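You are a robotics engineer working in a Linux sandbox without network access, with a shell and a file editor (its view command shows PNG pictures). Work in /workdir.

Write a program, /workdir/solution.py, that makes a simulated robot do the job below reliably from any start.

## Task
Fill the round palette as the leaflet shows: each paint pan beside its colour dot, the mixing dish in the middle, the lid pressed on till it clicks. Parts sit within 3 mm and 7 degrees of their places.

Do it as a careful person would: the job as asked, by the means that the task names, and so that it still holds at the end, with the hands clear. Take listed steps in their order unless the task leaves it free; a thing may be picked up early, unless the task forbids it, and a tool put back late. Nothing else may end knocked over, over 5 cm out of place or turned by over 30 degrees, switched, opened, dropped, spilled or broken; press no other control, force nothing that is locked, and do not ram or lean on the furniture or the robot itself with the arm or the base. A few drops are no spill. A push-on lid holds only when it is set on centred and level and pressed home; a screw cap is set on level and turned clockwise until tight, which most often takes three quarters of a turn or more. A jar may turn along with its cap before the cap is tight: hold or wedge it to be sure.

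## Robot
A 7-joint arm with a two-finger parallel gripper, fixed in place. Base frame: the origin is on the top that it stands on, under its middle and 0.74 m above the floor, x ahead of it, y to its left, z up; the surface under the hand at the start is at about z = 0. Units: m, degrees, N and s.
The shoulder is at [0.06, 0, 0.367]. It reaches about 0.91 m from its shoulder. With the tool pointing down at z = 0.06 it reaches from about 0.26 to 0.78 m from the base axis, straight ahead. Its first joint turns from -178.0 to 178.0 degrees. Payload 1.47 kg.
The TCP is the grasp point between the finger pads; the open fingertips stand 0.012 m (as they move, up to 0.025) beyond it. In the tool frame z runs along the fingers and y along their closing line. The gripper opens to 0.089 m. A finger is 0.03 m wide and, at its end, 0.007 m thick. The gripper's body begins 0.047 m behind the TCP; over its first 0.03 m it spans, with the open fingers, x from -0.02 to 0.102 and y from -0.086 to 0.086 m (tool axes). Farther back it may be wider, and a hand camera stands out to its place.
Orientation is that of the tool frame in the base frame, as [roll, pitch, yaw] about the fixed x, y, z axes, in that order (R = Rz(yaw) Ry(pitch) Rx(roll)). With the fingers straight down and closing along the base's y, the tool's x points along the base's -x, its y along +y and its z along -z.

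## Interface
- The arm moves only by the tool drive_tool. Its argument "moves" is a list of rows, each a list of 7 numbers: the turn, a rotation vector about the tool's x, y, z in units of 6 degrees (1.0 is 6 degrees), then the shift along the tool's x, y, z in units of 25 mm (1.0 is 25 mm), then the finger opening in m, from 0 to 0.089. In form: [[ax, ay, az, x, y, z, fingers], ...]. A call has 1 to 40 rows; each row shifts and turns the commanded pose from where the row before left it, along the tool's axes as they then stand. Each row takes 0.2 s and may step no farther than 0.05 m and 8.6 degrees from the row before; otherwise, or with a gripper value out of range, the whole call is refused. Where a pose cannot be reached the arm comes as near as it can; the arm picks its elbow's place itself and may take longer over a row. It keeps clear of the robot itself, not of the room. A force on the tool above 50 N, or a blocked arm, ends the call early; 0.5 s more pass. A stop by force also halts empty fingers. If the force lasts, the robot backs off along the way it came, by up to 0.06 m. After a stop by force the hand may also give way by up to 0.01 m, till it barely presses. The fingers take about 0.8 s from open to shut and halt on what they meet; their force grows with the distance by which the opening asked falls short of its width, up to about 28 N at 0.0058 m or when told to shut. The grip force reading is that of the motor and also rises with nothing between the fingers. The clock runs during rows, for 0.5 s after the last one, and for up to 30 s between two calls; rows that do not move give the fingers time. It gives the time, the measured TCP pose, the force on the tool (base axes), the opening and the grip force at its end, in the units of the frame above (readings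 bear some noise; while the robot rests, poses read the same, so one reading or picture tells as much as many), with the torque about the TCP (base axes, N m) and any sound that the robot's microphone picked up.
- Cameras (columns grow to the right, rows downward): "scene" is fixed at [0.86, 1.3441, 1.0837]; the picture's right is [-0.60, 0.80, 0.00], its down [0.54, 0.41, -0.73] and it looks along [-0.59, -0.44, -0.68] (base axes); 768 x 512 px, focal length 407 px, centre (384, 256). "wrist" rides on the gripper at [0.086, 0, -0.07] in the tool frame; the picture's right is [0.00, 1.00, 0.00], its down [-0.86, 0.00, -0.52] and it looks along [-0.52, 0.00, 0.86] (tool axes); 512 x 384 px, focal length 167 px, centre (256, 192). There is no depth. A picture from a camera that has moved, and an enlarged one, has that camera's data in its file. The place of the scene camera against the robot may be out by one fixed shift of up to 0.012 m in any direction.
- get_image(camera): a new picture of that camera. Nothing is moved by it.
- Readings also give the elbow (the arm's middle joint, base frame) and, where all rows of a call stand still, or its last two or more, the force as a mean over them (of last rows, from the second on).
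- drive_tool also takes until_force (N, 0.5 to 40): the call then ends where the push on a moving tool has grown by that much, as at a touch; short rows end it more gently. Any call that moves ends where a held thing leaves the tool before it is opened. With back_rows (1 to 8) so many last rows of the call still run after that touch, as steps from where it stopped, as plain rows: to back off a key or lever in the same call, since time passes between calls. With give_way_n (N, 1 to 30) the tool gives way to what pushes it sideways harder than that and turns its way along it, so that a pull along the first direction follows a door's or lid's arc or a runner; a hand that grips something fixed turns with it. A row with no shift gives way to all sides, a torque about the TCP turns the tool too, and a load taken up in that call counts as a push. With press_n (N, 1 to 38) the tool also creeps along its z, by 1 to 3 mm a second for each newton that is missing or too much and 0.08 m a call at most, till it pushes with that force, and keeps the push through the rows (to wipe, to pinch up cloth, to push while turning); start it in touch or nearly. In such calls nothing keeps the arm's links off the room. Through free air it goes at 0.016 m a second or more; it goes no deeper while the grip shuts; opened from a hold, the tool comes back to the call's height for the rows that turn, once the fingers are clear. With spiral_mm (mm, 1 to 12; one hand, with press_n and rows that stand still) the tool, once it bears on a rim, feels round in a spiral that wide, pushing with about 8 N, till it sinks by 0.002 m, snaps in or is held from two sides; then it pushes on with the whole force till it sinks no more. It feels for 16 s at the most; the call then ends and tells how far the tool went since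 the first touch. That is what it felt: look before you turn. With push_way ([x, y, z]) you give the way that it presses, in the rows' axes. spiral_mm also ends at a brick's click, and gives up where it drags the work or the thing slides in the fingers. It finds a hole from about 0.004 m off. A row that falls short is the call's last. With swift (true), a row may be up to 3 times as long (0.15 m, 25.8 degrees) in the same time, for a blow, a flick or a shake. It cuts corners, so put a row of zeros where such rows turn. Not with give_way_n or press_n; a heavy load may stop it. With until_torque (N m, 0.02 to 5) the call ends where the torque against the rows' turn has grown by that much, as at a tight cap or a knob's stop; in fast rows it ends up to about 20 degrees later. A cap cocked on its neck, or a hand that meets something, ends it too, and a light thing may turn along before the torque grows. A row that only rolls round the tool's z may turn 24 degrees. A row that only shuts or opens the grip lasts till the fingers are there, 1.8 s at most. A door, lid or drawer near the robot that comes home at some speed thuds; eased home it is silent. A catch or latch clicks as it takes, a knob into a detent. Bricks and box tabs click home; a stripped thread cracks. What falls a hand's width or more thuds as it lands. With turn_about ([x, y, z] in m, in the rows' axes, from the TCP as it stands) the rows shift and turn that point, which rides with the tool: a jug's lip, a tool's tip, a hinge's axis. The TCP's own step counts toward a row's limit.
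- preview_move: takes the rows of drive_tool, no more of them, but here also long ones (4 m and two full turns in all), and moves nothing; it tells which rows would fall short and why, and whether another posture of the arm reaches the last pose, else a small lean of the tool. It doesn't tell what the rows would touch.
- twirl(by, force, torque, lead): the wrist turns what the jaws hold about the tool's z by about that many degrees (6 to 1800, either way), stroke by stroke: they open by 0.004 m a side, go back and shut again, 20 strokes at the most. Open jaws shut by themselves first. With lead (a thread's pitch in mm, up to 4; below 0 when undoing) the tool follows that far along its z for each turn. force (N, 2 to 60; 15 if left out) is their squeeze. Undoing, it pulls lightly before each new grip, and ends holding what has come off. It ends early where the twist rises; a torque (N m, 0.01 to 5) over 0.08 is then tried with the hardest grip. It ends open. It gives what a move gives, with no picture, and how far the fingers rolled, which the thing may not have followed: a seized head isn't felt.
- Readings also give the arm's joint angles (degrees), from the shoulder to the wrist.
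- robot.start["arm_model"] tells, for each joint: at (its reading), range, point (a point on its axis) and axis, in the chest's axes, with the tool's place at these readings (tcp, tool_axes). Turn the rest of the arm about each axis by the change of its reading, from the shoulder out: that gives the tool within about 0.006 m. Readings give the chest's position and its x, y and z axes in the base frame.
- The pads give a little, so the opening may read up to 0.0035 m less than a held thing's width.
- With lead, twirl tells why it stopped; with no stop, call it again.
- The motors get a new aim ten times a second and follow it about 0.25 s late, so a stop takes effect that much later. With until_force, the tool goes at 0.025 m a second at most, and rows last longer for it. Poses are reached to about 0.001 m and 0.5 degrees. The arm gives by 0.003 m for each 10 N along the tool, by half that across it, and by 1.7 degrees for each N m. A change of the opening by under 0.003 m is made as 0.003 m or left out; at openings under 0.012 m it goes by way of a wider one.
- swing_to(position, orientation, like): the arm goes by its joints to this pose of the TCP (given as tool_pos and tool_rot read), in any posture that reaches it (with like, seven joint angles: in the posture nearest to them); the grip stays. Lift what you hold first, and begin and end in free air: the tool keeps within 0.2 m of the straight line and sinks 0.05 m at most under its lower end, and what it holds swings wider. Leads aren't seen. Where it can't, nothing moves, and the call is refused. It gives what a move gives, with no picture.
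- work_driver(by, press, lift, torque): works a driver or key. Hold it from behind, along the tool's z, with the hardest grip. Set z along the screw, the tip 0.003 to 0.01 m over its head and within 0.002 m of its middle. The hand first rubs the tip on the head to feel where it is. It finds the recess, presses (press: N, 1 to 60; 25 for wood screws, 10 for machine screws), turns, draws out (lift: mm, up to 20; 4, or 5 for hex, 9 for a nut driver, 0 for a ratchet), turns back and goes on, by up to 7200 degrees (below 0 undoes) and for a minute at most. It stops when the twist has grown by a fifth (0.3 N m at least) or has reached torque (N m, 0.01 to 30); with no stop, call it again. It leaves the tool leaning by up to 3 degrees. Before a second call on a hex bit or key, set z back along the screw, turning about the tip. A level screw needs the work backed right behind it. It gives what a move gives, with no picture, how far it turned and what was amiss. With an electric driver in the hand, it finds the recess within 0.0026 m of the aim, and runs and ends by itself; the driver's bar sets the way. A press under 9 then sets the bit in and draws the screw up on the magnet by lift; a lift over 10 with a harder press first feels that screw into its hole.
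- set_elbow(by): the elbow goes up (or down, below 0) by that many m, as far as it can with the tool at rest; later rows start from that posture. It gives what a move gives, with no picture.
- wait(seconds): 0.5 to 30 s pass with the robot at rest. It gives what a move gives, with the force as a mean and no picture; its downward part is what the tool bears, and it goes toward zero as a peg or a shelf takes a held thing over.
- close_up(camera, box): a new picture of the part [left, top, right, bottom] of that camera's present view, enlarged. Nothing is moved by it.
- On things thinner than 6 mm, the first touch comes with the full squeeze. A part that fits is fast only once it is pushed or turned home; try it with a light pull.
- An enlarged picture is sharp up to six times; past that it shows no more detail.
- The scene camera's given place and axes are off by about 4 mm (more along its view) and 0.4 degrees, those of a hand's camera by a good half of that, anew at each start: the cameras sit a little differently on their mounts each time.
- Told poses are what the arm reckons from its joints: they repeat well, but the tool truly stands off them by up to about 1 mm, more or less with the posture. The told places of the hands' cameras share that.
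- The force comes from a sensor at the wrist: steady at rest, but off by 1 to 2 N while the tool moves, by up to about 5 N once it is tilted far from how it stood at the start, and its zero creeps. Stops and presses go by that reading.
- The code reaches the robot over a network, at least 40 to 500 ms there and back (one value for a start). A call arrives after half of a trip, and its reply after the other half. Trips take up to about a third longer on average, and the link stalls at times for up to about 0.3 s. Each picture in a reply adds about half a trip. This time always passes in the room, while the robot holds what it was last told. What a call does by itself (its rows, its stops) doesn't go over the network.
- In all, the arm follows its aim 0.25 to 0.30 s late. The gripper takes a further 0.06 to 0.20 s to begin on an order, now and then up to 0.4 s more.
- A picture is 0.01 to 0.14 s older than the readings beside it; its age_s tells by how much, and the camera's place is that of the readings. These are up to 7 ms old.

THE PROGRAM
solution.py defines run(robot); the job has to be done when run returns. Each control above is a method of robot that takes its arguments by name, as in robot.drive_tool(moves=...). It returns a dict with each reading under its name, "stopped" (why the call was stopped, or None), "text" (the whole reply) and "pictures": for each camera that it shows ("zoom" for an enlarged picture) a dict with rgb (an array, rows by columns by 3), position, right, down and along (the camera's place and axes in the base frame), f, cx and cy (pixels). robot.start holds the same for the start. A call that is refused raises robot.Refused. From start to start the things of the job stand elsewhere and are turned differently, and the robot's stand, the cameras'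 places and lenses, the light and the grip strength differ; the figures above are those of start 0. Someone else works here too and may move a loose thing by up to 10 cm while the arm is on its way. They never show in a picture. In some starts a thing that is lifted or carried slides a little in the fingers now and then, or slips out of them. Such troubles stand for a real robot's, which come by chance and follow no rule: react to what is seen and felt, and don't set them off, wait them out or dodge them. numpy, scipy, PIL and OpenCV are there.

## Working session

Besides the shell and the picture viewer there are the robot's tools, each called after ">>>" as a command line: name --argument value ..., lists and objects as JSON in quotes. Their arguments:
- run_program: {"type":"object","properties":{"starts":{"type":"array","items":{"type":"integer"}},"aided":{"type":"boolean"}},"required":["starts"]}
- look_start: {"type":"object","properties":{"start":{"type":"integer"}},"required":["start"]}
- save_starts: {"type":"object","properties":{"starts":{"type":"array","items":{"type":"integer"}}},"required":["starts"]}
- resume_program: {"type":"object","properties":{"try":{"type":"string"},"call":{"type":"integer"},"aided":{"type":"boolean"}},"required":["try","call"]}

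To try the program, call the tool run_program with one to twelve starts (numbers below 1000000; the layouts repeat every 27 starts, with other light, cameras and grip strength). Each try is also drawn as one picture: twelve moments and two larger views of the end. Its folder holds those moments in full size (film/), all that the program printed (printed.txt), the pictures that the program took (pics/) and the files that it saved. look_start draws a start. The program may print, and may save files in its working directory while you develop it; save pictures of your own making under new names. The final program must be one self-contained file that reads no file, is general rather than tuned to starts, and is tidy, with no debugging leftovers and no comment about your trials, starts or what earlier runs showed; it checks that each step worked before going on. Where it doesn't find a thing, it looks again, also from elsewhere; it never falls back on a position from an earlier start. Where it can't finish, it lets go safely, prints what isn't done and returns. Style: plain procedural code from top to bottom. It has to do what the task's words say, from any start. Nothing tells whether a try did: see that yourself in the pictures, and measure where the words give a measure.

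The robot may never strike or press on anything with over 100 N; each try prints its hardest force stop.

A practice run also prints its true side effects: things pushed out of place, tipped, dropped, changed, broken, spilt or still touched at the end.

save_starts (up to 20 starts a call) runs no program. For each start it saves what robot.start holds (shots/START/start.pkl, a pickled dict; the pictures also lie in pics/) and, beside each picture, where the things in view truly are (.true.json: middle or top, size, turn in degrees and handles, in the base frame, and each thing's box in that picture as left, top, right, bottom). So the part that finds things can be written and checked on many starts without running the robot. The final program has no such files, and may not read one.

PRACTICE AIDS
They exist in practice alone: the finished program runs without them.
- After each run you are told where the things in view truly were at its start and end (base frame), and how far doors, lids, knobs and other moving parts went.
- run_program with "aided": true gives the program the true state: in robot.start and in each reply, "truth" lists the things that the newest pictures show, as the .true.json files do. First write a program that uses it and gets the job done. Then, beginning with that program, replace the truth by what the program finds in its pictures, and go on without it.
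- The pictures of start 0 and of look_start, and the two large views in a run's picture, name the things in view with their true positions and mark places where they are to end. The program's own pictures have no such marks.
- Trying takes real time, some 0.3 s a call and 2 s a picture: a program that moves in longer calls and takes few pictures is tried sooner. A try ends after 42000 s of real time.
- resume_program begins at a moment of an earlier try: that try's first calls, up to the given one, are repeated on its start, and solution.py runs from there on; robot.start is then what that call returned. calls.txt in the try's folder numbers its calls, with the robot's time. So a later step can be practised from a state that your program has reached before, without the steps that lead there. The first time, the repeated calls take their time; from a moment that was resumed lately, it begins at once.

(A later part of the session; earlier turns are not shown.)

View /workdir/m1.png

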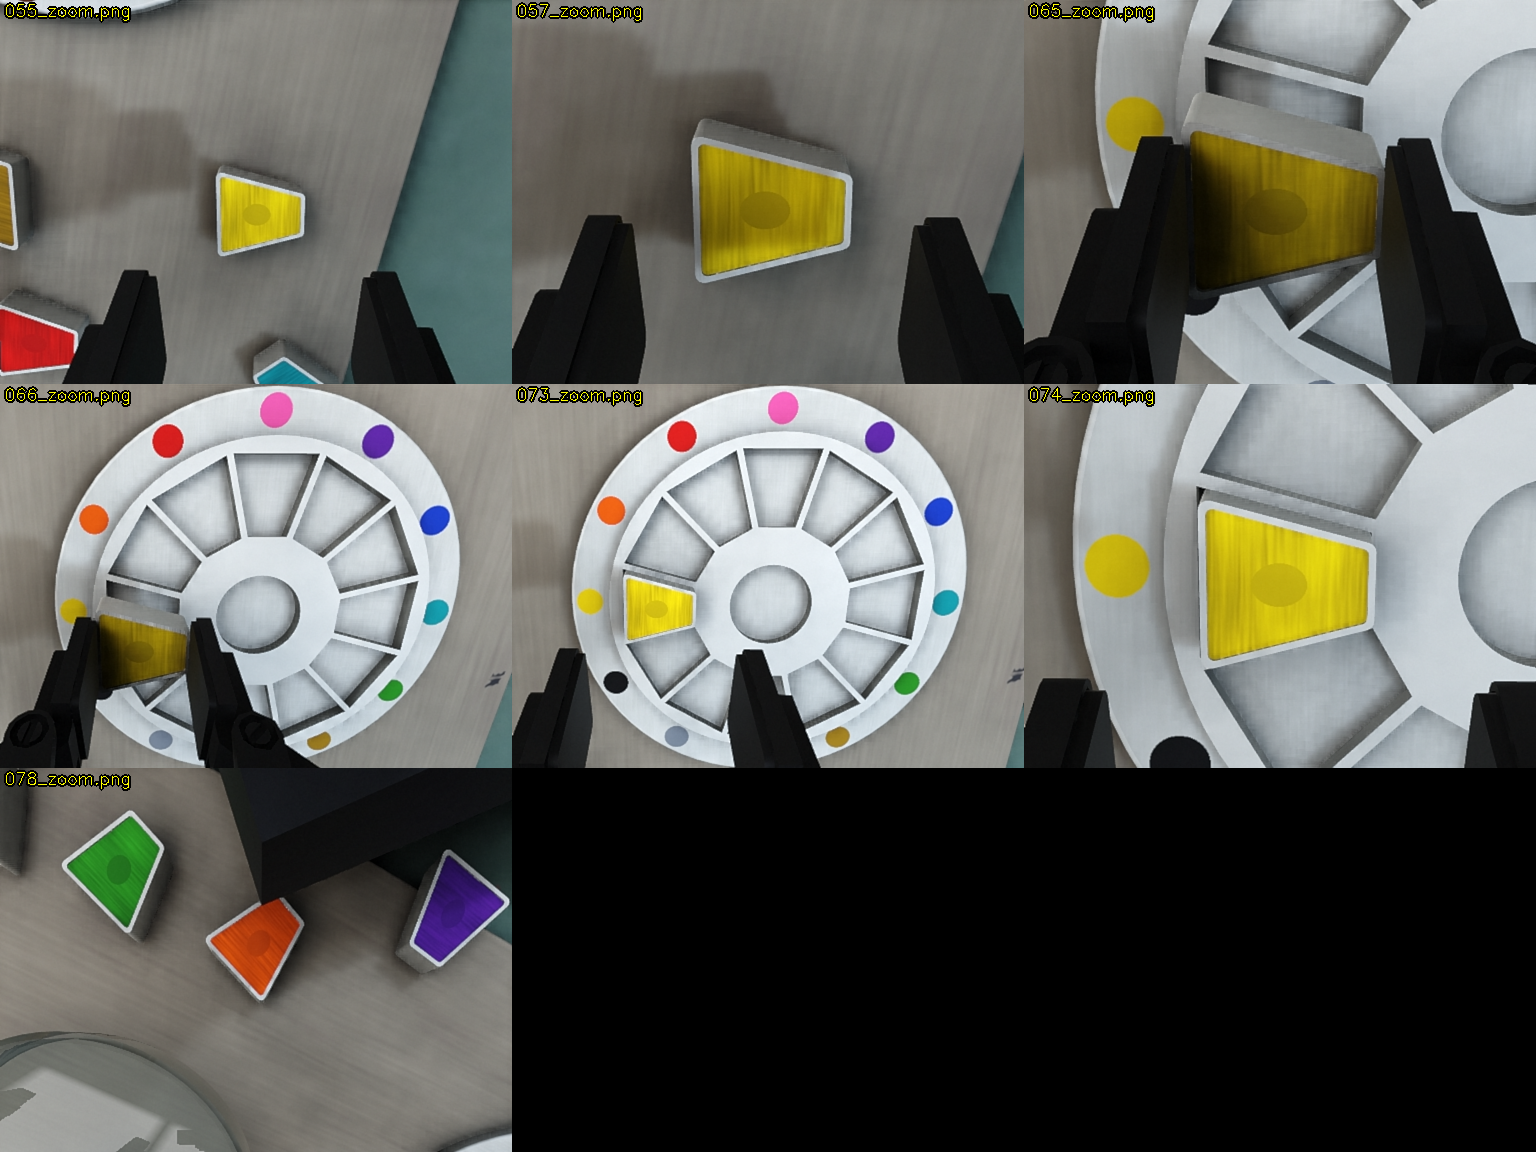

